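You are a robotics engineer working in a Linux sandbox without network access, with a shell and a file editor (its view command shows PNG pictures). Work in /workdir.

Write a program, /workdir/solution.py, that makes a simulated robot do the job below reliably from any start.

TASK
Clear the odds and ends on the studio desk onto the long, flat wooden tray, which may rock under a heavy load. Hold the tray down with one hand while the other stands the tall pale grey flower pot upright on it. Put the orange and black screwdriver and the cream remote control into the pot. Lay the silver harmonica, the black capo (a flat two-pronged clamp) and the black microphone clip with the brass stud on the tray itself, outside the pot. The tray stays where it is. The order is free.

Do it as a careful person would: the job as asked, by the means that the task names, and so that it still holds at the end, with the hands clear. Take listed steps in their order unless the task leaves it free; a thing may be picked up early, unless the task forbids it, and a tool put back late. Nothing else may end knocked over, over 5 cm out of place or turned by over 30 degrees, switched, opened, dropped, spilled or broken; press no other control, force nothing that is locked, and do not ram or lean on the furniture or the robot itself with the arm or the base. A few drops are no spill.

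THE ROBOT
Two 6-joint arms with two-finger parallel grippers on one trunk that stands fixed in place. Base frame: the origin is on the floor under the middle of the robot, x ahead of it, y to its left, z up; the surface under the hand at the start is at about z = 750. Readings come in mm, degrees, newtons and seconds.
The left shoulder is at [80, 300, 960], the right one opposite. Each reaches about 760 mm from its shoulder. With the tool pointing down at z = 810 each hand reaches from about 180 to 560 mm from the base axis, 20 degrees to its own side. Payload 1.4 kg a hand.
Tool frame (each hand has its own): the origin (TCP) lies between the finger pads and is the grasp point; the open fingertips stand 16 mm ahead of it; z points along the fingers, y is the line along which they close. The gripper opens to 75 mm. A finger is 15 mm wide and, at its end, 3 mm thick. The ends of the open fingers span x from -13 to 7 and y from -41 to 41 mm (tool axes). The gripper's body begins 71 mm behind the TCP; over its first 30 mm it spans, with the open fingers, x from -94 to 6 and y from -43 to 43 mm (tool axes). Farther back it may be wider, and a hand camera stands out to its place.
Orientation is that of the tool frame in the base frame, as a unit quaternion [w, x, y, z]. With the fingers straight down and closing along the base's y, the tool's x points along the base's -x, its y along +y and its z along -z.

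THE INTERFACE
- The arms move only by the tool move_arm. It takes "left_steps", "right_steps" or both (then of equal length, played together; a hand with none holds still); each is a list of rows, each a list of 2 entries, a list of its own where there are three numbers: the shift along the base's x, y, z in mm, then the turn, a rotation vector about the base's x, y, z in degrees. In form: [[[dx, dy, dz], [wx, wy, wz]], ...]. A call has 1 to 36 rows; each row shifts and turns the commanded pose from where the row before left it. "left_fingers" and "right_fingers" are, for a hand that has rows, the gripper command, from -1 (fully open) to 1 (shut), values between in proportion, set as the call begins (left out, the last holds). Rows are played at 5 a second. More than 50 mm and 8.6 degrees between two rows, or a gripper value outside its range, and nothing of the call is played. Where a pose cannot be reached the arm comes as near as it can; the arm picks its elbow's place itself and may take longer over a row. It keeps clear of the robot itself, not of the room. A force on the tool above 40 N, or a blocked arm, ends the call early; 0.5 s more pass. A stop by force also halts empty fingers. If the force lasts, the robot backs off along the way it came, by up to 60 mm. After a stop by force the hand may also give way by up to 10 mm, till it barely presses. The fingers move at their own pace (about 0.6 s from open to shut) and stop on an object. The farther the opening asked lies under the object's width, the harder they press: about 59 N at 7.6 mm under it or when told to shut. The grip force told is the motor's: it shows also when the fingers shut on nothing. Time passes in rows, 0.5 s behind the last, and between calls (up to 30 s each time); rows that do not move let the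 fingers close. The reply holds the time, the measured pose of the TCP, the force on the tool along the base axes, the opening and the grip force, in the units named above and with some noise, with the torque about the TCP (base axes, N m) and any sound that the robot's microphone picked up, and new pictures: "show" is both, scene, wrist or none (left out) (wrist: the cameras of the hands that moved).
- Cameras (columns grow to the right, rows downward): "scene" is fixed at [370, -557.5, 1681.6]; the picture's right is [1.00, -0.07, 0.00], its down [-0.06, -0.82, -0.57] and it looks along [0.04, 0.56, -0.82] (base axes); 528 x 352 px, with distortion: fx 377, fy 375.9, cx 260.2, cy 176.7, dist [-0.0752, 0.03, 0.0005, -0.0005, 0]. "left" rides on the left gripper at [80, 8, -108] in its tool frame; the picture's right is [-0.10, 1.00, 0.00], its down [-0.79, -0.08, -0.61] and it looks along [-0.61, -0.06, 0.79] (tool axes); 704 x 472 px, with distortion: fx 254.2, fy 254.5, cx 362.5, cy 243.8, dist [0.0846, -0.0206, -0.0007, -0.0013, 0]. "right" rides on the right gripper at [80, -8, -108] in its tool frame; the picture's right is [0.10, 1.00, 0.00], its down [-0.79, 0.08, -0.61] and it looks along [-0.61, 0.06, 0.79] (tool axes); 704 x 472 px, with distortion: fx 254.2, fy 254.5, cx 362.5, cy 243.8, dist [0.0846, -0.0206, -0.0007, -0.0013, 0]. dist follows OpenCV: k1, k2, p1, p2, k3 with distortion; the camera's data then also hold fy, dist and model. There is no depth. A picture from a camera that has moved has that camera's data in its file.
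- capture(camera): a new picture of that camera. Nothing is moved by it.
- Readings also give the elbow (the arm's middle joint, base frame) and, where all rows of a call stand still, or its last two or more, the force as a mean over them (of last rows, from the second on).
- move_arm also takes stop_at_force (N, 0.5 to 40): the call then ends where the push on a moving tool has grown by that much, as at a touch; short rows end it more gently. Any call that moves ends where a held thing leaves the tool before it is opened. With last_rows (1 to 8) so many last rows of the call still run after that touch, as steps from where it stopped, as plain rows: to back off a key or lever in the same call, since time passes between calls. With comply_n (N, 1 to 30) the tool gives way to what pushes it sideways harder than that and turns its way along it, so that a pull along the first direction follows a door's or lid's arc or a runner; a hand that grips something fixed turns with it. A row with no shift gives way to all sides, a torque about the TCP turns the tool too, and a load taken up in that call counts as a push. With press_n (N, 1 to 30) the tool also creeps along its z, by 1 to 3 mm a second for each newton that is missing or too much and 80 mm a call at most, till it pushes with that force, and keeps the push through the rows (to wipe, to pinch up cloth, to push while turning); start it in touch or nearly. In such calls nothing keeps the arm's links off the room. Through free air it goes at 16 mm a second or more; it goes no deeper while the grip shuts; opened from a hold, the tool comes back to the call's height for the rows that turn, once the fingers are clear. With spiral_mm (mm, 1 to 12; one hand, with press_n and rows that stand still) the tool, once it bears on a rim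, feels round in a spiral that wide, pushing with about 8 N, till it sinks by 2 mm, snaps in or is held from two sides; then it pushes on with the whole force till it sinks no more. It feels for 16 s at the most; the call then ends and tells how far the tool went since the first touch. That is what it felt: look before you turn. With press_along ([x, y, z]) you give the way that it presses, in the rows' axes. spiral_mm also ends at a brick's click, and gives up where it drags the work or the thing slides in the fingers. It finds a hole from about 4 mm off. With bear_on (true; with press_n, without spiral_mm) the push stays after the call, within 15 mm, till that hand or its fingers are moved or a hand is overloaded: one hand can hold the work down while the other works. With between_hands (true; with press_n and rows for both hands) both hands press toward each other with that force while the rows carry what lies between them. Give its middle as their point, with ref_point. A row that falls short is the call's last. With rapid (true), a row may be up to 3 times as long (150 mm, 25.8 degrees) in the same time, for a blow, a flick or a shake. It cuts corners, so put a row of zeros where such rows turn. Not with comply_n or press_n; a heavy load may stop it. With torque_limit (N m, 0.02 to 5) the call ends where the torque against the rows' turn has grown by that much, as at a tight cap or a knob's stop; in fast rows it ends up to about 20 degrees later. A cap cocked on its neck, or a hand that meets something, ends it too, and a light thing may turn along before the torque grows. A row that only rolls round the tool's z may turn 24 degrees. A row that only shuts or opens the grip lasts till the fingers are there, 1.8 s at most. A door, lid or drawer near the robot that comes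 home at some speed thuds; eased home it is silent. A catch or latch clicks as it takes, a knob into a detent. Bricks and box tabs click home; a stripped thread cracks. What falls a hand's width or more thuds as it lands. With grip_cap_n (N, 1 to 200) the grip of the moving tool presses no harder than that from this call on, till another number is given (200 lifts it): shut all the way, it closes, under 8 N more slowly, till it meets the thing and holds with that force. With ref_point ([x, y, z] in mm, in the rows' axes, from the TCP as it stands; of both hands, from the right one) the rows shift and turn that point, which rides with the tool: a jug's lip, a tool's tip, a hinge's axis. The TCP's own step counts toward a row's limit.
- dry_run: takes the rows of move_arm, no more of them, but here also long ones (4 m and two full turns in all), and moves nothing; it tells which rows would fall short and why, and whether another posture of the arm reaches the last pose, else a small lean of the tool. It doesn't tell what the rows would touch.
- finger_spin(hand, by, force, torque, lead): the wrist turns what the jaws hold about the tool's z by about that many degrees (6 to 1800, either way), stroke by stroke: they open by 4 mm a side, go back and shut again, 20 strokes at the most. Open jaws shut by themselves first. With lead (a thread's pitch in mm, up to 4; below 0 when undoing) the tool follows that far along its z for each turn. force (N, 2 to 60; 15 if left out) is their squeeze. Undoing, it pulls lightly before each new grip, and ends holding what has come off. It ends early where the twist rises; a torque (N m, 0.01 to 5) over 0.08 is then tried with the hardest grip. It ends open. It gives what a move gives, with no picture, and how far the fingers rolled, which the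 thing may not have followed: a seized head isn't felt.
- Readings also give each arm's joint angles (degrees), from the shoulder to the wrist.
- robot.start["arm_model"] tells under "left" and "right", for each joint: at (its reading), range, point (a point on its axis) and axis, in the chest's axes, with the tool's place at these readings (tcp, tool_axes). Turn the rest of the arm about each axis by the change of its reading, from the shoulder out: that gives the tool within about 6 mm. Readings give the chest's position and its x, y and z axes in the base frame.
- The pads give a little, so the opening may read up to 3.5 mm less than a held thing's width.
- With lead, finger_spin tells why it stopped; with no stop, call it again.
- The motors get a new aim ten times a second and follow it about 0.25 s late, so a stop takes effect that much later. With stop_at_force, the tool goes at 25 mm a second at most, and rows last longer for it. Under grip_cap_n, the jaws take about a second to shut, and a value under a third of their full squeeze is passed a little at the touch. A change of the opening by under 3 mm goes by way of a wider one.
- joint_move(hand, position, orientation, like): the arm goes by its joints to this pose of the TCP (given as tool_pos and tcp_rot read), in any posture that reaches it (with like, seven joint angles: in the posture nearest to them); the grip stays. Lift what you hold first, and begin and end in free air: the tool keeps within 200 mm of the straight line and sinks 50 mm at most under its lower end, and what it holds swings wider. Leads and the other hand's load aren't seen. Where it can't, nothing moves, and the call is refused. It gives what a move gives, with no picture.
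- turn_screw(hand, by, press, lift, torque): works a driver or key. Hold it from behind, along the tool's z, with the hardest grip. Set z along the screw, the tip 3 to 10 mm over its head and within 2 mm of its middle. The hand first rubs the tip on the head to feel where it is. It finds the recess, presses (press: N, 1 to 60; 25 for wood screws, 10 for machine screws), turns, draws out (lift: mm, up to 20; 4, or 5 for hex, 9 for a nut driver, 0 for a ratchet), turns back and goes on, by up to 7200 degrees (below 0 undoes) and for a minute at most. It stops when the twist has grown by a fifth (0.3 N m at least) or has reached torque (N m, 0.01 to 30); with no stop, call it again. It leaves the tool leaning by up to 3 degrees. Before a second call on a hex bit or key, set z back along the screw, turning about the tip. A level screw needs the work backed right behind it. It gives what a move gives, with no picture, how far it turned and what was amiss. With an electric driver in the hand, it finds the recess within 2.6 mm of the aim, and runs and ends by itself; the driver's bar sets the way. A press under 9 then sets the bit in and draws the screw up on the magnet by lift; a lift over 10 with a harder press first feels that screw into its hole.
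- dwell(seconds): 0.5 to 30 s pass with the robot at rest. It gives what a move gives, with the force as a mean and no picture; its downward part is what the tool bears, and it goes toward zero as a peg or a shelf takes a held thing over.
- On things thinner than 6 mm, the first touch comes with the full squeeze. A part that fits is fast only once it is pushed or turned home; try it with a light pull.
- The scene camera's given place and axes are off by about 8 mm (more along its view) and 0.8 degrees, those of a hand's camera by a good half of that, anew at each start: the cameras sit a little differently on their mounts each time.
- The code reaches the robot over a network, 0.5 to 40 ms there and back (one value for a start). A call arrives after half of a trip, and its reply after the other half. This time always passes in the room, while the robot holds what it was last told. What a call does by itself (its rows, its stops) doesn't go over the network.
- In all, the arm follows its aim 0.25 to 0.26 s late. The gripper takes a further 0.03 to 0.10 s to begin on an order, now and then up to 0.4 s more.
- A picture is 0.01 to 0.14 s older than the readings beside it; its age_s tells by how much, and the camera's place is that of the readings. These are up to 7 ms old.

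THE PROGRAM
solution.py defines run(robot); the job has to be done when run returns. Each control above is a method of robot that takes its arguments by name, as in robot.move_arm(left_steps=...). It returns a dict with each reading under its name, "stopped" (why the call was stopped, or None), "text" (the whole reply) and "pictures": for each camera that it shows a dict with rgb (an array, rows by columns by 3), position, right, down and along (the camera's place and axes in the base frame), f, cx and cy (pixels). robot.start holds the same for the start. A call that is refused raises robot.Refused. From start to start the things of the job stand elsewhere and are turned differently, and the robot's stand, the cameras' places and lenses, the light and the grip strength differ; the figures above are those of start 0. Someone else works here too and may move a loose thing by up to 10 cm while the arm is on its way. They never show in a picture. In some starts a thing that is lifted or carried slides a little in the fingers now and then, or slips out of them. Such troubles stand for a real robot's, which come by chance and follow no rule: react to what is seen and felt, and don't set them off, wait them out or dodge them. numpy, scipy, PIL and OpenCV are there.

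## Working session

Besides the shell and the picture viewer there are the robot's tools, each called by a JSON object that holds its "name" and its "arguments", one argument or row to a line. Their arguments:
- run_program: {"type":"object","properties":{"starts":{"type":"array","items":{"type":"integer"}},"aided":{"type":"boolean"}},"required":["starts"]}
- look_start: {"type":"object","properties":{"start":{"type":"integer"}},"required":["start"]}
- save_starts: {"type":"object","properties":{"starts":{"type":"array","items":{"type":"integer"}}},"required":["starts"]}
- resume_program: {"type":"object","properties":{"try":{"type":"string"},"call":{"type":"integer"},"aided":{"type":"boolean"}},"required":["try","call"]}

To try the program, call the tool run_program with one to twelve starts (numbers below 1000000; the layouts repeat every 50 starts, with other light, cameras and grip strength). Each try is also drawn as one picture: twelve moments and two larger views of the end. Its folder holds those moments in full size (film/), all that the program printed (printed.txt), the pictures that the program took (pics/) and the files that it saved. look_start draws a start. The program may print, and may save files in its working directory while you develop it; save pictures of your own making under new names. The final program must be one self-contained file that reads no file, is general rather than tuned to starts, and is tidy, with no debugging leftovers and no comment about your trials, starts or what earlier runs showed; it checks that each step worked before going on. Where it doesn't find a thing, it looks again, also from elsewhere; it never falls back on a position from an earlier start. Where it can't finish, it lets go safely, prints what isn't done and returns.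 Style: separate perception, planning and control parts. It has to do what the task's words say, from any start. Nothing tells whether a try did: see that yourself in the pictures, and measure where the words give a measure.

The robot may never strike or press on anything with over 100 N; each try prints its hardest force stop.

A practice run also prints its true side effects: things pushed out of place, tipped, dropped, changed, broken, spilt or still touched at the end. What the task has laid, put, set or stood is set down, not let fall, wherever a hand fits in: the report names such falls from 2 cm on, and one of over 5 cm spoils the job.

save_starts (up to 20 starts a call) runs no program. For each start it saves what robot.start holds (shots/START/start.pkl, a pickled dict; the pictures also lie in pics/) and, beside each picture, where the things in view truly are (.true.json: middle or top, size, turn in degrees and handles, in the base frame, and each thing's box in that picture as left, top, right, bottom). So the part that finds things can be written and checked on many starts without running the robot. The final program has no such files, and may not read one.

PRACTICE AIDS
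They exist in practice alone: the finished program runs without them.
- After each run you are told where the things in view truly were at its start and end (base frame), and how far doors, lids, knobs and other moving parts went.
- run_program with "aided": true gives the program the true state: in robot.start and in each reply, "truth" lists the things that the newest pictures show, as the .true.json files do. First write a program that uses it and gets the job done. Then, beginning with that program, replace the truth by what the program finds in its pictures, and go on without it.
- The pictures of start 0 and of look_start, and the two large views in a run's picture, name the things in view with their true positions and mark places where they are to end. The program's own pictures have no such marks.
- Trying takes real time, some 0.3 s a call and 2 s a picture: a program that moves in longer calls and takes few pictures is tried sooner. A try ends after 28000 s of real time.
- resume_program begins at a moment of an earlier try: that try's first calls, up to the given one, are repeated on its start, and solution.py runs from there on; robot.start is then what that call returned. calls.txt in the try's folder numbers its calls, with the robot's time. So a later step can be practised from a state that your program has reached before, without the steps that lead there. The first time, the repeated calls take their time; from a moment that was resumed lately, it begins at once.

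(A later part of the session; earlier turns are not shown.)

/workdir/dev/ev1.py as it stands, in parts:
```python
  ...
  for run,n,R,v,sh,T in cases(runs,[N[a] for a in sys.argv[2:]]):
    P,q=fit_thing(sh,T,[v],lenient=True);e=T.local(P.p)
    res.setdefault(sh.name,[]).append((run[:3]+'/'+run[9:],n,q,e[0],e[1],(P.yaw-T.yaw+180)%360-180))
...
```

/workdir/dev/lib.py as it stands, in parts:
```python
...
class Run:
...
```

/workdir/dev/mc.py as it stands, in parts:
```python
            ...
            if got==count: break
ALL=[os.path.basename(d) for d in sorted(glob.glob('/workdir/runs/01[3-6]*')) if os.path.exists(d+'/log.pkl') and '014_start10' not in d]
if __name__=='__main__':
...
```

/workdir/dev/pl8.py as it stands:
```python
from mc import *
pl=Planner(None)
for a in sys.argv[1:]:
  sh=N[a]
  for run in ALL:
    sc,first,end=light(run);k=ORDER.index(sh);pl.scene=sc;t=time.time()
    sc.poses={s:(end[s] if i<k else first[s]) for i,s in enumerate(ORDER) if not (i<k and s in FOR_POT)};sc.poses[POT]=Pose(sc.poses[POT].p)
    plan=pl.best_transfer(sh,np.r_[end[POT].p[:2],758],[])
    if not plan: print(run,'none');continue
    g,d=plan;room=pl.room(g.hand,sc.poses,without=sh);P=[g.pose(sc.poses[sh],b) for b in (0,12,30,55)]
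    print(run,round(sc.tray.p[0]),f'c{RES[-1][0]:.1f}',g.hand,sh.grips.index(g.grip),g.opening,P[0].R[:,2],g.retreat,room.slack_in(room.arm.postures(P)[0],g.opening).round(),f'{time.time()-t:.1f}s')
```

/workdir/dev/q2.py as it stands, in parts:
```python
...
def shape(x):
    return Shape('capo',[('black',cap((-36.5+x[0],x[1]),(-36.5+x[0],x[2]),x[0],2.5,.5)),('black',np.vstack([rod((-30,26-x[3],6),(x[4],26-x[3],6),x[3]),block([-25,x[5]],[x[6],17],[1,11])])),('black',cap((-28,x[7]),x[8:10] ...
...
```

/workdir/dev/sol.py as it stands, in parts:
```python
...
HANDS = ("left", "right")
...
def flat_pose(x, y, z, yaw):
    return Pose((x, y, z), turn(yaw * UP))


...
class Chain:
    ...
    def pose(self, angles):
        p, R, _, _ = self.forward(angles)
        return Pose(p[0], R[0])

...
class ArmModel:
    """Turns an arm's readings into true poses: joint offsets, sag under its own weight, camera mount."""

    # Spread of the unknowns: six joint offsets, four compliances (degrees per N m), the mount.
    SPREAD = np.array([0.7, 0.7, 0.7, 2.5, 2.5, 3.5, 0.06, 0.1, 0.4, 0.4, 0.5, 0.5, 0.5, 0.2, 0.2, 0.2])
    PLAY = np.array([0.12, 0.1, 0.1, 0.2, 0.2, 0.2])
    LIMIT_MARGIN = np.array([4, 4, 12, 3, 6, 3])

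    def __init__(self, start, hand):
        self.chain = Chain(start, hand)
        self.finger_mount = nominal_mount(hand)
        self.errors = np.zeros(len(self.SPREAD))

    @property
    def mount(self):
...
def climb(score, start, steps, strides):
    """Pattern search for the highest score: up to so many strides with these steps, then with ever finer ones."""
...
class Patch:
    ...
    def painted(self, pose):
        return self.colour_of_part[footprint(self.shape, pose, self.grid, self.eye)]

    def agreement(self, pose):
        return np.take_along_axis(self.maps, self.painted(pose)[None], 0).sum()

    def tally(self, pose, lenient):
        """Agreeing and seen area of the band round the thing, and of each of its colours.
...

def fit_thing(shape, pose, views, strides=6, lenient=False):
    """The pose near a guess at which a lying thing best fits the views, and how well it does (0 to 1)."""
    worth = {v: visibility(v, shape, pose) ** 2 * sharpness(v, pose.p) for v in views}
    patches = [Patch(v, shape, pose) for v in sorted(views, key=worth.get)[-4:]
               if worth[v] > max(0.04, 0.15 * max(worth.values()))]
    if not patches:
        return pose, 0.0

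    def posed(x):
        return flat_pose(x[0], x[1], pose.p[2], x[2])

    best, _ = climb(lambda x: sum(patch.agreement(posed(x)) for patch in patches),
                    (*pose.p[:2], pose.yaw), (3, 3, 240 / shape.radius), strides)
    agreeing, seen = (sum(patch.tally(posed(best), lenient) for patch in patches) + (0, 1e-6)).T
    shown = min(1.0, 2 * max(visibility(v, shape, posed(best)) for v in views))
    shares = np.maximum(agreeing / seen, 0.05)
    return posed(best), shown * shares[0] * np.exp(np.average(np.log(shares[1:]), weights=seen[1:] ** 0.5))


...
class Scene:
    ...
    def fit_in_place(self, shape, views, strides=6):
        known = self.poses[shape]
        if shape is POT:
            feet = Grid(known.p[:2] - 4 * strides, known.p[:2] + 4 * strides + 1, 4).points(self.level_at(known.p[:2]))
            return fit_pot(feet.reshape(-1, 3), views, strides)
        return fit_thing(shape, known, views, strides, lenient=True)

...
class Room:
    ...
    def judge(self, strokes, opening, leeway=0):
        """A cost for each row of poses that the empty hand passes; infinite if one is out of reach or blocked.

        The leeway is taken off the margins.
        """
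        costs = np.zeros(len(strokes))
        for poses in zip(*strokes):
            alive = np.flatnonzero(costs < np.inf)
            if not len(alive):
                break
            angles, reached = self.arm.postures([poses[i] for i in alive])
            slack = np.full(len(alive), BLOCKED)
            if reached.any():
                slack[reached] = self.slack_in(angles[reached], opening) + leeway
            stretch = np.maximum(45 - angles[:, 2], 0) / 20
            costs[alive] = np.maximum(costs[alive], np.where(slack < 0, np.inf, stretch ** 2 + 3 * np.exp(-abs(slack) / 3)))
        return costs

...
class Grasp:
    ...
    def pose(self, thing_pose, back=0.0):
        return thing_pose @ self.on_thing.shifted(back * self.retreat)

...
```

```bash
cd /workdir && python - <<'E'
import sys;sys.path.insert(0,'dev')
from lib import *
for d in sorted(glob.glob('runs/01[89]*')+glob.glob('runs/020*')):
    R=Run(os.path.basename(d));ks=set()
    for n,r in enumerate(R.L[1:],1):
        for l in r['text'].split('\n'):
            if not l.startswith(('time_s','left_','right_','chest','pictures','truth','stopped')) and l.strip(): print(d[5:],n,l[:150 if '23' in d else 60],[r[h+'_joint angles'][3] for h in HANDS])
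print(R.cal.arms['left'].chain.limits.tolist())
R=Run('020_start23');print(R.D['errs'][-1])
E
```

```text
018_start12 1 left joints allow a turn about the tool's z of: [120.0, -120 [85.9, 85.0]
018_start12 1 right joints allow a turn about the tool's z of: [120.0, -12 [85.9, 85.0]
018_start12 2 left joints allow a turn about the tool's z of: [70.0, -170. [76.5, 72.4]
018_start12 2 right joints allow a turn about the tool's z of: [90.0, -150 [76.5, 72.4]
018_start12 3 left joints allow a turn about the tool's z of: [120.0, -110 [60.8, 63.6]
018_start12 3 right joints allow a turn about the tool's z of: [50.0, -190 [60.8, 63.6]
018_start12 4 left joints allow a turn about the tool's z of: [110.0, -120 [56.4, 56.9]
018_start12 4 right joints allow a turn about the tool's z of: [120.0, -11 [56.4, 56.9]
018_start12 5 left joints allow a turn about the tool's z of: [190.0, -50. [65.5, 62.5]
018_start12 5 right joints allow a turn about the tool's z of: [110.0, -12 [65.5, 62.5]
018_start12 6 left joints allow a turn about the tool's z of: [150.0, -90. [71.8, 76.8]
018_start12 6 right joints allow a turn about the tool's z of: [170.0, -70 [71.8, 76.8]
018_start12 7 left joints allow a turn about the tool's z of: [130.0, -120 [110.7, 110.8]
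018_start12 7 right joints allow a turn about the tool's z of: [120.0, -13 [110.7, 110.8]
018_start12 8 left joints allow a turn about the tool's z of: [130.0, -120 [110.8, 111.0]
018_start12 9 left joints allow a turn about the tool's z of: [30.0, -210. [100.1, 111.0]
018_start12 10 right joints allow a turn about the tool's z of: [120.0, -13 [100.1, 111.0]
018_start12 11 left joints allow a turn about the tool's z of: [30.0, -200. [99.9, 111.0]
018_start12 12 left joints allow a turn about the tool's z of: [30.0, -210. [101.3, 111.0]
018_start12 13 left joints allow a turn about the tool's z of: [30.0, -210. [102.1, 111.0]
018_start12 14 left joints allow a turn about the tool's z of: [30.0, -210. [102.5, 111.0]
018_start12 15 left joints allow a turn about the tool's z of: [30.0, -210. [102.5, 111.0]
018_start12 16 left joints allow a turn about the tool's z of: [30.0, -200. [100.1, 111.0]
018_start12 17 left joints allow a turn about the tool's z of: [30.0, -200. [100.1, 111.0]
018_start12 18 left joints allow a turn about the tool's z of: [130.0, -100 [35.6, 111.1]
018_start12 19 left joints allow a turn about the tool's z of: [130.0, -100 [40.7, 111.1]
018_start12 20 left joints allow a turn about the tool's z of: [130.0, -100 [46.3, 111.1]
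018_start12 21 left joints allow a turn about the tool's z of: [130.0, -100 [46.2, 111.1]
018_start12 22 left joints allow a turn about the tool's z of: [130.0, -100 [46.2, 111.1]
018_start12 23 left joints allow a turn about the tool's z of: [130.0, -100 [46.3, 111.1]
018_start12 24 left joints allow a turn about the tool's z of: [130.0, -100 [37.2, 111.1]
018_start12 25 left joints allow a turn about the tool's z of: [130.0, -100 [37.2, 111.1]
018_start12 26 right joints allow a turn about the tool's z of: [120.0, -13 [37.2, 111.1]
018_start12 27 left joints allow a turn about the tool's z of: [130.0, -100 [36.4, 111.1]
018_start12 28 left joints allow a turn about the tool's z of: [20.0, -20.0 [40.4, 111.1]
018_start12 29 right joints allow a turn about the tool's z of: [120.0, -13 [40.3, 111.1]
018_start12 30 left joints allow a turn about the tool's z of: [20.0, -20.0 [43.7, 111.1]
018_start12 31 left joints allow a turn about the tool's z of: [20.0, -20.0 [45.0, 111.1]
018_start12 32 left joints allow a turn about the tool's z of: [30.0, -20.0 [47.0, 111.1]
018_start12 33 left joints allow a turn about the tool's z of: [30.0, -20.0 [49.3, 111.1]
018_start12 34 left joints allow a turn about the tool's z of: [30.0, -20.0 [49.6, 111.1]
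018_start12 35 left joints allow a turn about the tool's z of: [20.0, -20.0 [41.9, 111.1]
018_start12 36 left joints allow a turn about the tool's z of: [20.0, -20.0 [41.9, 111.1]
018_start12 37 left joints allow a turn about the tool's z of: [230.0, 0.0] [67.5, 111.1]
018_start12 38 left joints allow a turn about the tool's z of: [230.0, 0.0] [69.5, 111.1]
018_start12 39 left joints allow a turn about the tool's z of: [230.0, -10. [71.3, 111.1]
018_start12 40 left joints allow a turn about the tool's z of: [230.0, -10. [71.3, 111.1]
018_start12 41 left joints allow a turn about the tool's z of: [230.0, -10. [71.3, 111.1]
018_start12 42 left joints allow a turn about the tool's z of: [230.0, -10. [71.5, 111.1]
018_start12 43 left joints allow a turn about the tool's z of: [80.0, 0.0] [65.9, 111.1]
018_start12 44 left joints allow a turn about the tool's z of: [80.0, 0.0] [65.8, 111.1]
018_start12 45 right joints allow a turn about the tool's z of: [120.0, -13 [65.8, 111.1]
018_start12 46 left joints allow a turn about the tool's z of: [130.0, -120 [109.9, 111.1]
018_start12 47 left joints allow a turn about the tool's z of: [130.0, -120 [110.2, 111.1]
018_start12 48 right joints allow a turn about the tool's z of: [90.0, -140 [110.3, 75.4]
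018_start12 49 left joints allow a turn about the tool's z of: [130.0, -120 [110.3, 75.4]
018_start12 50 right joints allow a turn about the tool's z of: [90.0, -140 [110.3, 72.7]
018_start12 51 right joints allow a turn about the tool's z of: [90.0, -140 [110.3, 69.4]
018_start12 52 right joints allow a turn about the tool's z of: [90.0, -140 [110.3, 64.9]
018_start12 53 right joints allow a turn about the tool's z of: [90.0, -140 [110.3, 63.5]
018_start12 54 right joints allow a turn about the tool's z of: [90.0, -140 [110.3, 62.8]
018_start12 55 right joints allow a turn about the tool's z of: [90.0, -140 [110.3, 73.0]
018_start12 56 right joints allow a turn about the tool's z of: [90.0, -140 [110.3, 73.0]
018_start12 57 right joints allow a turn about the tool's z of: [100.0, -13 [110.4, 120.7]
018_start12 58 right joints allow a turn about the tool's z of: [100.0, -13 [110.4, 122.8]
018_start12 59 right joints allow a turn about the tool's z of: [100.0, -13 [110.4, 123.2]
018_start12 60 right joints allow a turn about the tool's z of: [100.0, -13 [110.4, 123.2]
018_start12 61 right joints allow a turn about the tool's z of: [100.0, -13 [110.4, 123.2]
018_start12 62 right joints allow a turn about the tool's z of: [100.0, -13 [110.4, 123.3]
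018_start12 63 right joints allow a turn about the tool's z of: [100.0, -13 [110.4, 120.8]
018_start12 64 right joints allow a turn about the tool's z of: [100.0, -13 [110.4, 120.8]
018_start12 65 left joints allow a turn about the tool's z of: [130.0, -120 [110.4, 120.8]
018_start12 66 right joints allow a turn about the tool's z of: [100.0, -13 [110.4, 120.8]
018_start12 67 right joints allow a turn about the tool's z of: [100.0, -13 [110.4, 120.6]
018_start12 68 right joints allow a turn about the tool's z of: [150.0, -80 [110.4, 42.6]
018_start12 69 left joints allow a turn about the tool's z of: [130.0, -120 [110.4, 42.6]
018_start12 70 left joints allow a turn about the tool's z of: [130.0, -120 [110.4, 42.5]
018_start12 71 left joints allow a turn about the tool's z of: [140.0, -100 [54.7, 42.5]
018_start12 72 left joints allow a turn about the tool's z of: [140.0, -100 [60.9, 42.5]
018_start12 73 left joints allow a turn about the tool's z of: [140.0, -100 [61.8, 42.5]
018_start12 74 left joints allow a turn about the tool's z of: [140.0, -100 [61.7, 42.5]
018_start12 75 left joints allow a turn about the tool's z of: [140.0, -100 [61.8, 42.5]
018_start12 76 right joints allow a turn about the tool's z of: [150.0, -80 [61.8, 47.5]
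018_start12 77 right joints allow a turn about the tool's z of: [150.0, -80 [61.8, 50.8]
018_start12 78 right joints allow a turn about the tool's z of: [150.0, -80 [61.8, 57.4]
018_start12 79 right joints allow a turn about the tool's z of: [150.0, -80 [61.8, 59.2]
018_start12 80 right joints allow a turn about the tool's z of: [150.0, -80 [61.8, 59.2]
018_start12 81 right joints allow a turn about the tool's z of: [150.0, -80 [61.8, 58.2]
018_start12 82 right joints allow a turn about the tool's z of: [150.0, -80 [61.8, 48.0]
018_start12 83 right joints allow a turn about the tool's z of: [150.0, -80 [61.8, 48.0]
018_start12 84 right joints allow a turn about the tool's z of: [140.0, -10 [61.8, 84.2]
018_start12 85 right joints allow a turn about the tool's z of: [140.0, -10 [61.8, 89.1]
018_start12 86 right joints allow a turn about the tool's z of: [140.0, -10 [61.8, 91.4]
018_start12 87 right joints allow a turn about the tool's z of: [140.0, -10 [61.7, 91.4]
018_start12 88 right joints allow a turn about the tool's z of: [140.0, -10 [61.7, 91.4]
018_start12 89 right joints allow a turn about the tool's z of: [140.0, -10 [61.7, 81.5]
018_start12 90 left joints allow a turn about the tool's z of: [80.0, -100. [58.6, 81.4]
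018_start12 91 left joints allow a turn about the tool's z of: [60.0, -100. [55.1, 81.4]
018_start12 92 left joints allow a turn about the tool's z of: [130.0, -120 [110.5, 81.4]
018_start12 93 left joints allow a turn about the tool's z of: [130.0, -120 [110.5, 81.3]
018_start12 94 right joints allow a turn about the tool's z of: [20.0, -20. [110.5, 44.6]
018_start12 95 right joints allow a turn about the tool's z of: [20.0, -10. [110.5, 42.8]
018_start12 96 right joints allow a turn about the tool's z of: [20.0, -10. [110.5, 42.8]
018_start12 97 right joints allow a turn about the tool's z of: [20.0, -10. [110.5, 42.8]
018_start12 98 left joints allow a turn about the tool's z of: [130.0, -120 [110.5, 42.8]
018_start12 99 right joints allow a turn about the tool's z of: [20.0, -10. [110.5, 42.7]
018_start12 100 left joints allow a turn about the tool's z of: [130.0, -120 [110.5, 42.7]
018_start12 101 right joints allow a turn about the tool's z of: [20.0, -10. [110.5, 42.7]
018_start12 102 right joints allow a turn about the tool's z of: [20.0, -10. [110.5, 42.1]
018_start12 103 right joints allow a turn about the tool's z of: [220.0, -20 [110.5, 131.0]
018_start12 104 right joints allow a turn about the tool's z of: [240.0, 0.0 [110.5, 129.7]
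018_start12 105 left joints allow a turn about the tool's z of: [130.0, -120 [110.5, 129.7]
018_start12 106 right joints allow a turn about the tool's z of: [240.0, 0.0 [110.5, 130.2]
018_start12 107 right joints allow a turn about the tool's z of: [240.0, 0.0 [110.5, 130.4]
018_start12 108 right joints allow a turn about the tool's z of: [240.0, 0.0 [110.5, 131.1]
018_start12 109 right joints allow a turn about the tool's z of: [240.0, 0.0 [110.5, 131.1]
018_start12 110 right joints allow a turn about the tool's z of: [240.0, 0.0 [110.5, 130.9]
018_start12 111 right joints allow a turn about the tool's z of: [240.0, 0.0 [110.5, 130.2]
018_start12 112 right joints allow a turn about the tool's z of: [240.0, 0.0 [110.5, 130.2]
018_start12 113 right joints allow a turn about the tool's z of: [110.0, -13 [110.5, 30.2]
018_start12 114 left joints allow a turn about the tool's z of: [130.0, -120 [110.5, 30.2]
018_start12 115 right joints allow a turn about the tool's z of: [110.0, -13 [110.5, 79.2]
018_start12 116 right joints allow a turn about the tool's z of: [110.0, -13 [110.5, 88.2]
018_start12 117 right joints allow a turn about the tool's z of: [110.0, -13 [110.5, 88.3]
018_start12 118 right joints allow a turn about the tool's z of: [110.0, -13 [110.5, 88.3]
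018_start12 119 right joints allow a turn about the tool's z of: [110.0, -13 [110.5, 33.0]
018_start12 120 right joints allow a turn about the tool's z of: [40.0, -30. [110.5, 47.6]
018_start12 121 right joints allow a turn about the tool's z of: [40.0, -30. [110.5, 48.2]
018_start12 122 right joints allow a turn about the tool's z of: [40.0, -30. [110.5, 48.3]
018_start12 123 left joints allow a turn about the tool's z of: [130.0, -120 [110.5, 48.3]
018_start12 124 right joints allow a turn about the tool's z of: [40.0, -30. [110.5, 48.3]
018_start12 125 right joints allow a turn about the tool's z of: [120.0, -12 [110.5, 109.1]
018_start12 126 left joints allow a turn about the tool's z of: [130.0, -120 [110.5, 109.1]
018_start12 127 left joints allow a turn about the tool's z of: [30.0, -20.0 [51.3, 109.2]
018_start12 128 right joints allow a turn about the tool's z of: [120.0, -12 [51.3, 109.2]
018_start12 129 left joints allow a turn about the tool's z of: [30.0, -20.0 [50.6, 109.2]
018_start12 130 left joints allow a turn about the tool's z of: [30.0, -20.0 [47.8, 109.2]
018_start12 131 left joints allow a turn about the tool's z of: [30.0, -20.0 [47.1, 109.2]
018_start12 132 left joints allow a turn about the tool's z of: [20.0, -20.0 [45.7, 109.2]
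018_start12 133 left joints allow a turn about the tool's z of: [20.0, -20.0 [44.3, 109.2]
018_start12 134 left joints allow a turn about the tool's z of: [30.0, -20.0 [50.8, 109.3]
018_start12 135 left joints allow a turn about the tool's z of: [30.0, -20.0 [50.8, 109.3]
018_start12 136 left joints allow a turn about the tool's z of: [160.0, -70. [45.6, 109.3]
018_start12 137 left joints allow a turn about the tool's z of: [130.0, -100 [44.2, 109.3]
018_start12 138 right joints allow a turn about the tool's z of: [120.0, -12 [44.2, 109.3]
018_start12 139 left joints allow a turn about the tool's z of: [130.0, -100 [89.9, 109.3]
018_start12 140 left joints allow a turn about the tool's z of: [130.0, -100 [95.2, 109.3]
018_start12 141 left joints allow a turn about the tool's z of: [130.0, -100 [95.2, 109.4]
018_start12 142 left joints allow a turn about the tool's z of: [130.0, -100 [95.2, 109.4]
018_start12 143 left joints allow a turn about the tool's z of: [130.0, -100 [52.2, 109.4]
018_start12 144 left joints allow a turn about the tool's z of: [130.0, -120 [110.3, 109.4]
018_start12 145 left joints allow a turn about the tool's z of: [130.0, -120 [110.5, 109.4]
018_start12 146 right joints allow a turn about the tool's z of: [10.0, -230 [110.5, 80.7]
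018_start12 147 right joints allow a turn about the tool's z of: [10.0, -230 [110.5, 80.7]
018_start12 148 right joints allow a turn about the tool's z of: [10.0, -220 [110.5, 80.9]
018_start12 149 right joints allow a turn about the tool's z of: [10.0, -220 [110.5, 81.0]
018_start12 150 right joints allow a turn about the tool's z of: [120.0, -12 [110.5, 110.0]
018_start12 151 left joints allow a turn about the tool's z of: [140.0, -100 [44.9, 110.0]
018_start12 152 left joints allow a turn about the tool's z of: [140.0, -100 [44.9, 110.0]
018_start12 153 left joints allow a turn about the tool's z of: [130.0, -120 [110.1, 110.0]
018_start12 154 right joints allow a turn about the tool's z of: [70.0, -160 [110.1, 70.7]
018_start12 155 right joints allow a turn about the tool's z of: [70.0, -160 [110.1, 70.7]
018_start12 156 right joints allow a turn about the tool's z of: [120.0, -12 [110.1, 109.3]
018_start13 1 left joints allow a turn about the tool's z of: [120.0, -120 [85.1, 84.6]
018_start13 1 right joints allow a turn about the tool's z of: [120.0, -12 [85.1, 84.6]
018_start13 2 left joints allow a turn about the tool's z of: [70.0, -170. [77.5, 72.9]
018_start13 2 right joints allow a turn about the tool's z of: [90.0, -150 [77.5, 72.9]
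< truncated lines 168-1951 >
...20_start23 68 left joints allow a turn about the tool's z of: [210.0, -30.0] [79.6, 110.6]
020_start23 69 right joints allow a turn about the tool's z of: [120.0, -130.0] [79.6, 110.6]
020_start23 70 left joints allow a turn about the tool's z of: [210.0, -30.0] [81.4, 110.6]
020_start23 71 left joints allow a turn about the tool's z of: [210.0, -30.0] [82.5, 110.6]
020_start23 72 left joints allow a turn about the tool's z of: [210.0, -30.0] [83.1, 110.6]
020_start23 73 left joints allow a turn about the tool's z of: [210.0, -30.0] [83.9, 110.6]
020_start23 74 left joints allow a turn about the tool's z of: [210.0, -30.0] [84.1, 110.6]
020_start23 75 left joints allow a turn about the tool's z of: [210.0, -30.0] [81.0, 110.6]
020_start23 76 left joints allow a turn about the tool's z of: [210.0, -30.0] [81.0, 110.6]
020_start23 77 left joints allow a turn about the tool's z of: [230.0, -10.0] [94.9, 110.6]
020_start23 78 left joints allow a turn about the tool's z of: [230.0, -10.0] [99.0, 110.6]
020_start23 79 left joints allow a turn about the tool's z of: [230.0, -10.0] [99.7, 110.6]
020_start23 80 left joints allow a turn about the tool's z of: [230.0, -10.0] [99.7, 110.6]
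020_start23 81 left joints allow a turn about the tool's z of: [230.0, -10.0] [99.6, 110.6]
020_start23 82 left joints allow a turn about the tool's z of: [230.0, -10.0] [99.6, 110.6]
020_start23 83 left joints allow a turn about the tool's z of: [230.0, -10.0] [99.6, 110.6]
020_start23 84 left joints allow a turn about the tool's z of: [230.0, -10.0] [95.6, 110.6]
020_start23 85 left joints allow a turn about the tool's z of: [230.0, -10.0] [95.6, 110.6]
020_start23 86 right joints allow a turn about the tool's z of: [120.0, -130.0] [95.6, 110.6]
020_start23 87 left joints allow a turn about the tool's z of: [230.0, -10.0] [95.5, 110.6]
020_start23 88 left joints allow a turn about the tool's z of: [120.0, -120.0] [55.1, 110.6]
020_start23 89 left joints allow a turn about the tool's z of: [50.0, -10.0] [31.8, 110.6]
020_start23 90 right joints allow a turn about the tool's z of: [120.0, -130.0] [31.8, 110.6]
020_start23 91 left joints allow a turn about the tool's z of: [50.0, 0.0] [26.6, 110.6]
020_start23 92 left joints allow a turn about the tool's z of: [50.0, 0.0] [24.2, 110.6]
020_start23 93 left joints allow a turn about the tool's z of: [50.0, 0.0] [23.8, 110.6]
020_start23 94 left joints allow a turn about the tool's z of: [50.0, 0.0] [15.9, 110.6]
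020_start23 95 left joints allow a turn about the tool's z of: [50.0, 0.0] [15.2, 110.6]
020_start23 96 left joints allow a turn about the tool's z of: [50.0, 0.0] [14.7, 110.6]
020_start23 97 left hand out of reach, approached as far as the arm can: row 1 (row 1: the arm is stretched; short by 8.0 mm and 0.0 degrees) [14.7, 110.6]
020_start23 97 left joints allow a turn about the tool's z of: [50.0, 0.0] [14.7, 110.6]
020_start23 98 left hand out of reach, approached as far as the arm can: row 4 (row 4: the arm can't take that pose from this posture; short by 5.0 mm and 0.0 degree [14.7, 110.6]
020_start23 98 left joints allow a turn about the tool's z of: [50.0, 0.0] [14.7, 110.6]
020_start23 99 left hand out of reach, approached as far as the arm can: row 3 (row 3: the arm can't take that pose from this posture; short by 7.0 mm and 0.0 degree [15.1, 110.6]
020_start23 99 left joints allow a turn about the tool's z of: [50.0, 0.0] [15.1, 110.6]
020_start23 100 left joints allow a turn about the tool's z of: [120.0, -120.0] [108.8, 110.6]
020_start23 101 left joints allow a turn about the tool's z of: [120.0, -120.0] [108.9, 110.6]
020_start23 102 left joints allow a turn about the tool's z of: [120.0, -120.0] [108.9, 110.6]
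020_start23 103 right joints allow a turn about the tool's z of: [120.0, -130.0] [108.9, 110.6]
020_start23 104 left joints allow a turn about the tool's z of: [120.0, -120.0] [108.9, 110.6]
020_start23 105 left joints allow a turn about the tool's z of: [20.0, -10.0] [42.2, 110.6]
020_start23 106 right joints allow a turn about the tool's z of: [120.0, -130.0] [42.2, 110.6]
020_start23 107 left joints allow a turn about the tool's z of: [10.0, -10.0] [38.5, 110.6]
020_start23 108 right joints allow a turn about the tool's z of: [120.0, -130.0] [38.5, 110.6]
020_start23 109 left joints allow a turn about the tool's z of: [20.0, -10.0] [43.9, 110.6]
020_start23 110 left joints allow a turn about the tool's z of: [20.0, -10.0] [41.9, 110.6]
020_start23 111 left joints allow a turn about the tool's z of: [20.0, -10.0] [44.1, 110.6]
020_start23 112 left joints allow a turn about the tool's z of: [20.0, -10.0] [41.2, 110.6]
020_start23 113 left joints allow a turn about the tool's z of: [20.0, -10.0] [41.9, 110.6]
020_start23 114 left joints allow a turn about the tool's z of: [20.0, -10.0] [42.2, 110.6]
020_start23 115 left joints allow a turn about the tool's z of: [20.0, -10.0] [42.2, 110.6]
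020_start23 116 left joints allow a turn about the tool's z of: [40.0, -10.0] [53.5, 110.6]
020_start23 117 left joints allow a turn about the tool's z of: [40.0, -10.0] [55.6, 110.6]
020_start23 118 left joints allow a turn about the tool's z of: [40.0, -10.0] [55.4, 110.6]
020_start23 119 left joints allow a turn about the tool's z of: [50.0, -10.0] [55.3, 110.6]
020_start23 120 left joints allow a turn about the tool's z of: [50.0, -10.0] [55.2, 110.6]
020_start23 121 left joints allow a turn about the tool's z of: [40.0, -10.0] [55.2, 110.6]
020_start23 122 left joints allow a turn about the tool's z of: [40.0, -10.0] [52.9, 110.6]
020_start23 123 left joints allow a turn about the tool's z of: [40.0, -10.0] [52.9, 110.6]
020_start23 124 right joints allow a turn about the tool's z of: [120.0, -130.0] [52.9, 110.6]
020_start23 125 left joints allow a turn about the tool's z of: [120.0, -120.0] [109.2, 110.6]
020_start23 126 left joints allow a turn about the tool's z of: [120.0, -120.0] [109.2, 110.6]
020_start23 127 right joints allow a turn about the tool's z of: [120.0, -130.0] [109.2, 110.6]
020_start23 128 right joints allow a turn about the tool's z of: [170.0, -70.0] [109.2, 49.2]
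020_start23 129 left joints allow a turn about the tool's z of: [120.0, -120.0] [109.2, 49.2]
020_start23 130 left joints allow a turn about the tool's z of: [120.0, -120.0] [109.3, 49.2]
020_start23 131 left joints allow a turn about the tool's z of: [140.0, -100.0] [54.4, 49.1]
020_start23 132 left joints allow a turn about the tool's z of: [130.0, -100.0] [59.1, 49.1]
020_start23 133 left joints allow a turn about the tool's z of: [130.0, -100.0] [60.5, 49.1]
020_start23 134 left joints allow a turn about the tool's z of: [130.0, -100.0] [60.5, 49.1]
020_start23 135 left joints allow a turn about the tool's z of: [130.0, -100.0] [60.5, 49.1]
020_start23 136 right joints allow a turn about the tool's z of: [170.0, -70.0] [60.5, 51.3]
020_start23 137 right joints allow a turn about the tool's z of: [170.0, -70.0] [60.5, 53.5]
020_start23 138 right joints allow a turn about the tool's z of: [170.0, -70.0] [60.5, 57.9]
020_start23 139 right joints allow a turn about the tool's z of: [170.0, -70.0] [60.5, 60.7]
020_start23 140 right joints allow a turn about the tool's z of: [170.0, -70.0] [60.5, 60.8]
020_start23 141 right joints allow a turn about the tool's z of: [170.0, -70.0] [60.5, 61.3]
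020_start23 142 right joints allow a turn about the tool's z of: [170.0, -70.0] [60.5, 48.0]
020_start23 143 right joints allow a turn about the tool's z of: [170.0, -70.0] [60.5, 48.0]
020_start23 144 right joints allow a turn about the tool's z of: [140.0, -90.0] [60.5, 82.8]
020_start23 145 right joints allow a turn about the tool's z of: [140.0, -90.0] [60.5, 87.7]
020_start23 146 right joints allow a turn about the tool's z of: [140.0, -90.0] [60.4, 90.6]
020_start23 147 right joints allow a turn about the tool's z of: [140.0, -90.0] [60.4, 90.7]
020_start23 148 right joints allow a turn about the tool's z of: [140.0, -90.0] [60.4, 90.7]
020_start23 149 right joints allow a turn about the tool's z of: [140.0, -90.0] [60.4, 91.5]
020_start23 150 right joints allow a turn about the tool's z of: [140.0, -90.0] [60.4, 79.5]
020_start23 151 left joints allow a turn about the tool's z of: [130.0, -100.0] [57.9, 79.4]
020_start23 152 left joints allow a turn about the tool's z of: [130.0, -100.0] [54.4, 79.4]
020_start23 153 left joints allow a turn about the tool's z of: [120.0, -120.0] [109.9, 79.4]
020_start23 154 left joints allow a turn about the tool's z of: [120.0, -120.0] [110.1, 79.4]
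020_start23 155 right joints allow a turn about the tool's z of: [30.0, -210.0] [110.1, 70.7]
020_start23 156 right joints allow a turn about the tool's z of: [0.0, -100.0] [110.1, 69.3]
020_start23 157 right joints allow a turn about the tool's z of: [0.0, -100.0] [110.1, 69.2]
020_start23 158 right joints allow a turn about the tool's z of: [0.0, -100.0] [110.1, 69.2]
020_start23 159 left joints allow a turn about the tool's z of: [120.0, -120.0] [110.1, 69.2]
020_start23 160 right joints allow a turn about the tool's z of: [0.0, -100.0] [110.1, 69.2]
020_start23 161 left joints allow a turn about the tool's z of: [120.0, -120.0] [110.1, 69.2]
020_start23 162 right joints allow a turn about the tool's z of: [0.0, -100.0] [110.1, 69.2]
020_start23 163 right joints allow a turn about the tool's z of: [0.0, -100.0] [110.1, 69.3]
020_start23 164 right joints allow a turn about the tool's z of: [190.0, -50.0] [110.1, 115.6]
020_start23 165 left joints allow a turn about the tool's z of: [120.0, -120.0] [110.2, 115.6]
020_start23 166 right joints allow a turn about the tool's z of: [190.0, -50.0] [110.2, 117.1]
020_start23 167 right joints allow a turn about the tool's z of: [190.0, -50.0] [110.2, 117.8]
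020_start23 168 right joints allow a turn about the tool's z of: [190.0, -50.0] [110.2, 118.4]
020_start23 169 right joints allow a turn about the tool's z of: [190.0, -50.0] [110.2, 118.5]
020_start23 170 right joints allow a turn about the tool's z of: [190.0, -50.0] [110.2, 118.8]
020_start23 171 right joints allow a turn about the tool's z of: [190.0, -50.0] [110.2, 116.2]
020_start23 172 right joints allow a turn about the tool's z of: [190.0, -50.0] [110.2, 116.2]
020_start23 173 right joints allow a turn about the tool's z of: [80.0, -160.0] [110.2, 46.7]
020_start23 174 left joints allow a turn about the tool's z of: [120.0, -120.0] [110.2, 46.7]
020_start23 175 right joints allow a turn about the tool's z of: [80.0, -160.0] [110.2, 84.8]
020_start23 176 right joints allow a turn about the tool's z of: [80.0, -160.0] [110.2, 91.0]
020_start23 177 right joints allow a turn about the tool's z of: [80.0, -160.0] [110.2, 91.0]
020_start23 178 right joints allow a turn about the tool's z of: [80.0, -160.0] [110.2, 91.1]
020_start23 179 right joints allow a turn about the tool's z of: [80.0, -160.0] [110.2, 46.6]
020_start23 180 right joints allow a turn about the tool's z of: [20.0, -210.0] [110.2, 72.7]
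020_start23 181 right joints allow a turn about the tool's z of: [20.0, -210.0] [110.2, 73.1]
020_start23 182 right joints allow a turn about the tool's z of: [20.0, -210.0] [110.2, 73.1]
020_start23 183 left joints allow a turn about the tool's z of: [120.0, -120.0] [110.2, 73.1]
020_start23 184 right joints allow a turn about the tool's z of: [20.0, -210.0] [110.2, 73.1]
020_start23 185 right joints allow a turn about the tool's z of: [120.0, -130.0] [110.2, 109.3]
020_start23 186 left joints allow a turn about the tool's z of: [120.0, -120.0] [110.2, 109.3]
020_start23 187 left joints allow a turn about the tool's z of: [10.0, -20.0] [33.7, 109.4]
020_start23 188 right joints allow a turn about the tool's z of: [120.0, -130.0] [33.7, 109.4]
020_start23 189 left joints allow a turn about the tool's z of: [20.0, -20.0] [39.9, 109.4]
020_start23 190 left joints allow a turn about the tool's z of: [20.0, -20.0] [42.0, 109.4]
020_start23 191 left joints allow a turn about the tool's z of: [20.0, -20.0] [42.4, 109.4]
020_start23 192 left joints allow a turn about the tool's z of: [20.0, -20.0] [43.3, 109.4]
020_start23 193 left joints allow a turn about the tool's z of: [20.0, -20.0] [42.9, 109.4]
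020_start23 194 left joints allow a turn about the tool's z of: [10.0, -20.0] [36.5, 109.5]
020_start23 195 left joints allow a turn about the tool's z of: [10.0, -20.0] [36.4, 109.5]
020_start23 196 left joints allow a turn about the tool's z of: [130.0, -100.0] [84.6, 109.5]
020_start23 197 left joints allow a turn about the tool's z of: [140.0, -90.0] [64.2, 109.5]
020_start23 198 right joints allow a turn about the tool's z of: [120.0, -130.0] [64.2, 109.5]
020_start23 199 left joints allow a turn about the tool's z of: [140.0, -90.0] [102.0, 109.5]
020_start23 200 left joints allow a turn about the tool's z of: [140.0, -100.0] [106.6, 109.6]
020_start23 201 left joints allow a turn about the tool's z of: [140.0, -100.0] [106.4, 109.6]
020_start23 202 left joints allow a turn about the tool's z of: [140.0, -90.0] [106.6, 109.6]
020_start23 203 left joints allow a turn about the tool's z of: [140.0, -90.0] [106.6, 109.6]
020_start23 204 left joints allow a turn about the tool's z of: [140.0, -90.0] [107.1, 109.6]
020_start23 205 left joints allow a turn about the tool's z of: [140.0, -100.0] [68.6, 109.6]
020_start23 206 left joints allow a turn about the tool's z of: [120.0, -120.0] [110.4, 109.6]
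020_start23 207 left joints allow a turn about the tool's z of: [120.0, -120.0] [110.6, 109.6]
020_start23 208 right joints allow a turn about the tool's z of: [0.0, -240.0] [110.6, 93.6]
020_start23 209 right joints allow a turn about the tool's z of: [0.0, -240.0] [110.6, 93.6]
020_start23 210 right joints allow a turn about the tool's z of: [0.0, -240.0] [110.6, 94.3]
020_start23 211 right joints allow a turn about the tool's z of: [0.0, -240.0] [110.6, 94.3]
020_start23 212 right joints allow a turn about the tool's z of: [120.0, -130.0] [110.7, 109.6]
020_start23 213 left joints allow a turn about the tool's z of: [130.0, -110.0] [55.6, 109.6]
020_start23 214 left joints allow a turn about the tool's z of: [130.0, -110.0] [55.6, 109.6]
020_start23 215 left joints allow a turn about the tool's z of: [120.0, -120.0] [110.7, 109.7]
020_start23 216 right joints allow a turn about the tool's z of: [80.0, -150.0] [110.8, 65.0]
020_start23 217 right joints allow a turn about the tool's z of: [80.0, -150.0] [110.8, 65.0]
020_start23 218 right joints allow a turn about the tool's z of: [120.0, -130.0] [110.8, 110.5]
[[-148.0, 173.0], [-88.0, 118.0], [2.0, 175.0], [-88.0, 88.0], [2.0, 178.0], [-118.0, 118.0]]
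{'left': array([ 1.25, -0.9 ,  0.1 ,  0.74, -0.69,  1.67,  0.07,  0.01,  0.12,  0.16,  0.06,  0.54, -0.41,  0.15,  0.08, -0.2 ]), 'right': array([-0.99, -0.24,  0.02,  4.27,  1.61, -3.19,  0.05, -0.  ,  0.34,  0.18,  0.06,  0.3 , -0.14,  0.06,  0.2 , -0.13])}
```

```bash
cd /workdir && python - <<'E'
from dev.ed import sub
sub('c',('def fit_thing(','    worth = '),'''def fit_thing(shape, pose, views, strides=6, expected=False):
    """The pose near a guess at which a lying thing best fits the views, and how well it does (0 to 1).

    Where the thing is expected, the fit keeps close to the guess and is judged leniently.
    """
''',
'''    best, _ = climb(lambda x: sum(patch.agreement(posed(x)) for patch in patches),
                    (*pose.p[:2], pose.yaw), (3, 3, 240 / shape.radius), strides)
''','''    def score(x):
        return sum(patch.agreement(posed(x)) for patch in patches) - pull * ((x[:2] - pose.p[:2]) ** 2).sum()

    pull = 8e-4 * expected * sum(patch.weight[patch.painted(pose) > 0].sum() for patch in patches)
    best, _ = climb(score, (*pose.p[:2], pose.yaw), (3, 3, 240 / shape.radius), strides)
''','patch.tally(posed(best), lenient)','patch.tally(posed(best), expected)','strides, lenient=True)','strides, expected=True)')
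sub('d','''            stretch = np.maximum(45 - angles[:, 2], 0) / 20
            costs[alive] = np.maximum(costs[alive], np.where(slack < 0, np.inf, stretch ** 2 + 3 * np.exp(-abs(slack) / 3)))
''','''            stretch = (np.maximum(45 - angles[:, 2], 0) / 11) ** 3
            tightness = np.where(slack < 0, np.inf, 3 * np.exp(-abs(slack) / 3))
            costs[alive] = np.maximum(costs[alive], stretch + tightness)
''')
sub('b','LIMIT_MARGIN = np.array([4, 4, 12, 3, 6, 3])','LIMIT_MARGIN = np.array([4, 4, 17, 3, 6, 3])')
sub('dev/ev1.py','P,q=fit_thing(sh,T,[v],lenient=True)','P,q=fit_thing(sh,T@flat_pose(*np.random.default_rng(n).normal(0,3,2),0,2),[v],expected=True)')
sub('dev/mc.py',"sorted(glob.glob('/workdir/runs/01[3-6]*'))","sorted(glob.glob('/workdir/runs/01[3-6]*')+glob.glob('/workdir/runs/018*1[34]')+glob.glob('/workdir/runs/019*')+glob.glob('/workdir/runs/020*'))")
E
(timeout 500 python dev/ev1.py 019,020 harm micr capo remo scre | cut -c1-250 > /tmp/e1.txt &  timeout 560 python dev/pl8.py capo > /tmp/e2.txt; wait); cat /tmp/e1.txt; sed 's/ \+/ /g' /tmp/e2.txt | cut -c5-
```

```text
harmonica 26 mean [ 0.74  0.31  0.18 -0.55] sd [0.07 2.13 1.53 1.08] min [ 0.6  -5.83 -2.82 -3.11] max [0.83 3.67 2.97 1.43]
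   worst [('020/23', 41, 0.6), ('019/17', 11, 0.61), ('020/23', 13, 0.61), ('020/23', 51, 0.61)] [('020/23', 41, -6, 0), ('020/23', 51, -5, -2), ('019/17', 11, 4, -3), ('020/23', 214, 4, -1)]
microphone clip 24 mean [0.75 0.04 0.27 0.24] sd [0.06 1.4  1.61 1.03] min [ 0.58 -2.19 -2.77 -1.19] max [0.83 2.83 3.45 2.  ]
   worst [('020/19', 30, 0.58), ('020/19', 44, 0.64), ('020/20', 44, 0.7), ('019/17', 45, 0.71)] [('020/19', 156, 1, 3), ('019/17', 180, 0, 3), ('019/15', 184, -2, 2), ('019/16', 44, 3, 1)]
capo 25 mean [ 0.75  0.49 -0.48  0.49] sd [0.07 2.21 1.79 0.77] min [ 0.63 -3.2  -3.79 -0.69] max [0.87 6.06 3.38 2.  ]
   worst [('019/15', 51, 0.63), ('020/19', 62, 0.63), ('019/16', 50, 0.66), ('019/15', 65, 0.68)] [('019/17', 63, 6, -3), ('020/20', 151, -3, -4), ('020/23', 217, -3, -2), ('019/17', 49, 4, -1)]
remote control 10 mean [ 0.86  0.18  0.33 -0.03] sd [0.03 1.43 1.3  0.49] min [ 0.82 -1.1  -3.15 -1.13] max [0.91 3.51 1.63 0.44]
   worst [('019/18', 116, 0.82), ('020/19', 108, 0.83), ('020/22', 104, 0.83), ('019/15', 136, 0.85)] [('020/19', 108, 4, 1), ('019/16', 106, -1, -3), ('019/18', 104, 2, 1), ('020/23', 166, 0, 2)]
screwdriver 10 mean [ 0.77 -1.06  0.69 -1.43] sd [0.13 1.62 0.99 1.39] min [ 0.42 -4.51 -0.41 -4.68] max [ 0.85  1.59  2.66 -0.32]
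   worst [('019/17', 158, 0.42), ('019/17', 154, 0.66), ('020/20', 128, 0.78), ('019/15', 159, 0.79)] [('019/17', 158, -5, 3), ('020/22', 127, -3, 0), ('019/17', 154, 2, 2), ('020/20', 128, -2, 0)]
start1 447 c11.0 right 0 75.0 [ 0.64 0.02 -0.77] [-0. -0.57 1. ] [ 0. 3. 9. 18.] 0.7s
start2 388 c7.0 left 1 62.0 [ 0. -0.5 -0.87] [-0.43 0. 1. ] [ 3. 8. 10. 23.] 0.6s
start4 495 c8.5 left 0 75.0 [ 0.64 0. -0.77] [-0. -0.57 1. ] [ 1. 5. 11. 19.] 0.4s
start5 440 c8.3 right 0 75.0 [ 0.64 0.02 -0.77] [-0. -0.57 1. ] [ 2. 6. 11. 20.] 0.5s
start3 450 c11.6 right 0 75.0 [ 0.64 -0.01 -0.77] [-0. -0.57 1. ] [ 1. 4. 10. 19.] 0.4s
start6 435 c9.4 right 0 75.0 [ 0.64 0. -0.77] [-0. -0.57 1. ] [ 1. 4. 10. 19.] 0.4s
start9 398 c6.0 left 1 62.0 [ 0.09 -0.5 -0.86] [-0.43 -0.09 1. ] [ 3. 8. 12. 23.] 0.4s
start10 447 c8.9 right 0 75.0 [ 0.64 -0.01 -0.77] [-0. -0.57 1. ] [ 2. 6. 11. 20.] 0.4s
start11 493 c9.3 right 0 75.0 [ 0.64 0. -0.77] [-0. -0.57 1. ] [ 2. 6. 12. 21.] 0.3s
start7 449 c8.0 right 0 75.0 [ 0.5 0. -0.87] [-0. -0.43 1. ] [ 4. 5. 7. 11.] 0.4s
start8 457 c11.6 right 3 24.0 [ 0.25 -0.06 -0.97] [-0.06 -0.25 0.97] [ 8. 8. 18. 26.] 0.4s
start12 500 c9.2 right 0 75.0 [ 0.64 0. -0.77] [-0. -0.57 1. ] [ 2. 5. 11. 20.] 0.3s
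start21 509 c9.5 right 0 75.0 [ 0.64 -0.03 -0.77] [-0. -0.57 1. ] [ 2. 6. 12. 21.] 0.3s
start29 495 c10.3 right 0 75.0 [ 0.64 0.02 -0.77] [-0. -0.57 1. ] [ 1. 4. 10. 19.] 0.3s
start33 450 c11.0 right 0 75.0 [ 0.64 0. -0.77] [-0. -0.57 1. ] [ 3. 6. 12. 21.] 0.4s
start13 445 c10.0 right 0 75.0 [ 0.64 0.02 -0.77] [-0. -0.57 1. ] [ 1. 5. 11. 20.] 0.4s
start14 445 c10.3 right 3 24.0 [ 0.17 -0.04 -0.98] [-0.04 -0.17 0.98] [ 7. 9. 11. 13.] 0.4s
start15 446 c8.4 right 0 75.0 [ 0.64 0. -0.77] [-0. -0.57 1. ] [ 1. 5. 11. 20.] 0.4s
start16 444 c9.3 right 0 75.0 [ 0.64 0. -0.77] [-0. -0.57 1. ] [ 1. 4. 10. 18.] 0.4s
start17 397 c7.2 left 1 62.0 [ 0.02 -0.5 -0.87] [-0.43 0. 1. ] [ 3. 6. 9. 23.] 0.5s
start18 389 c11.4 left 3 24.0 [ 0.15 -0.39 -0.91] [-0.06 -0.25 0.97] [ 8. 9. 18. 33.] 0.3s
start19 401 c7.8 left 1 62.0 [ 0.08 -0.5 -0.86] [-0.43 -0.09 1. ] [ 3. 7. 14. 23.] 0.4s
start20 449 c8.1 left 0 75.0 [ 0.64 0. -0.77] [0. 0. 1.] [5. 7. 8. 7.] 0.4s
start22 450 c6.7 left 1 62.0 [ 0.05 -0.64 -0.76] [-0. -0.09 1. ] [ 5. 9. 14. 19.] 0.4s
start23 432 c10.2 left 0 75.0 [ 0.64 -0.01 -0.77] [-0. -0.57 1. ] [ 1. 4. 10. 19.] 0.3s
```

```bash
cd /workdir && ls && cat build.sh && cat s.sh && wc -l src/*.py && sh build.sh && wc -l solution.py
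```

```text
build.sh
dev
n.sh
pics
runs
s.sh
shots
solution.py
src
start0
tab.py
tab2.py
cd /workdir
if [ "$1" = final ]; then cat src/*.py | grep -v '#DBG' > solution.py; else cat src/*.py dev/dbg.txt $1 > solution.py; fi
python -c "import solution" 
# compact summary of a run's notes
for d in /workdir/runs/$1*; do echo "== $(basename $d)"; python - "$d" <<'P'
import sys,re
out=''
for l in open(sys.argv[1]+'/notes.txt'):
    l=re.sub(' +',' ',l.strip()).replace('[ ','[').replace('np.float64','')
    m=re.match(r'seen (\w{4}).*? \[(.*?)\] (-?\d+) q([\d.]+)(?: off \[(.*?)\] (-?\d+) tilt (\d+))?',l)
    if m:
        out+=f' {m[1]}:{m[4][1:]}'
        if m[5]:
            o=[float(x) for x in m[5].split()]
            if max(map(abs,o[:2]))>3.5: out+=f'({o[0]:.0f},{o[1]:.0f})'
            if int(m[7])>1: out+=f't{m[7]}'
    elif l.startswith('PLAN'):
        m=re.match(r'PLAN (\w{4}).*? c([\d.]+) (\w)\w+ grip(\d+) op(\d+).*?z (\[.*?\]) -> (\[.*?\])',l)
        out+='\n '+(f'{m[1]} c{m[2]} {m[3]}{m[4]}/{m[5]} z{m[6]} ->{m[7]}'.replace(', ',' ').replace('. ',' ').replace('0.','.') if m else l)
    elif l.startswith('peek'):
        m=re.match(r'peek true-model \[(.*?)\] yaw (-?\d+) tilt (\d+) (\d+)',l);o=[round(float(x)) for x in m[1].split()]
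        if max(map(abs,o))>5 or abs(int(m[3])-int(m[4]))>3: out+=f' PK{o}t{int(m[3])-int(m[4])}'.replace(', ',',')
    elif l.startswith(('TROUBLE','search','NO ROUTE','inpot','pot place','Traceback')) or 'Error' in l: out+=' <'+l[:90]+'>'
    elif l.startswith('#') and ('stopped' in l or 'sound' in l or 'heard' in l): out+=' <'+l.split()[0]+' '+('touch' if 'as was asked' in l else re.sub(r'.*?(stopped|sound|heard)',r'\1',l,count=1)[:70])+'>'
print(out)
P
done
  241 src/a_base.py
  106 src/a_shapes.py
  294 src/b_calib.py
  463 src/c_perception.py
  392 src/d_planning.py
  448 src/e_control.py
 1944 total
2001 solution.py
```

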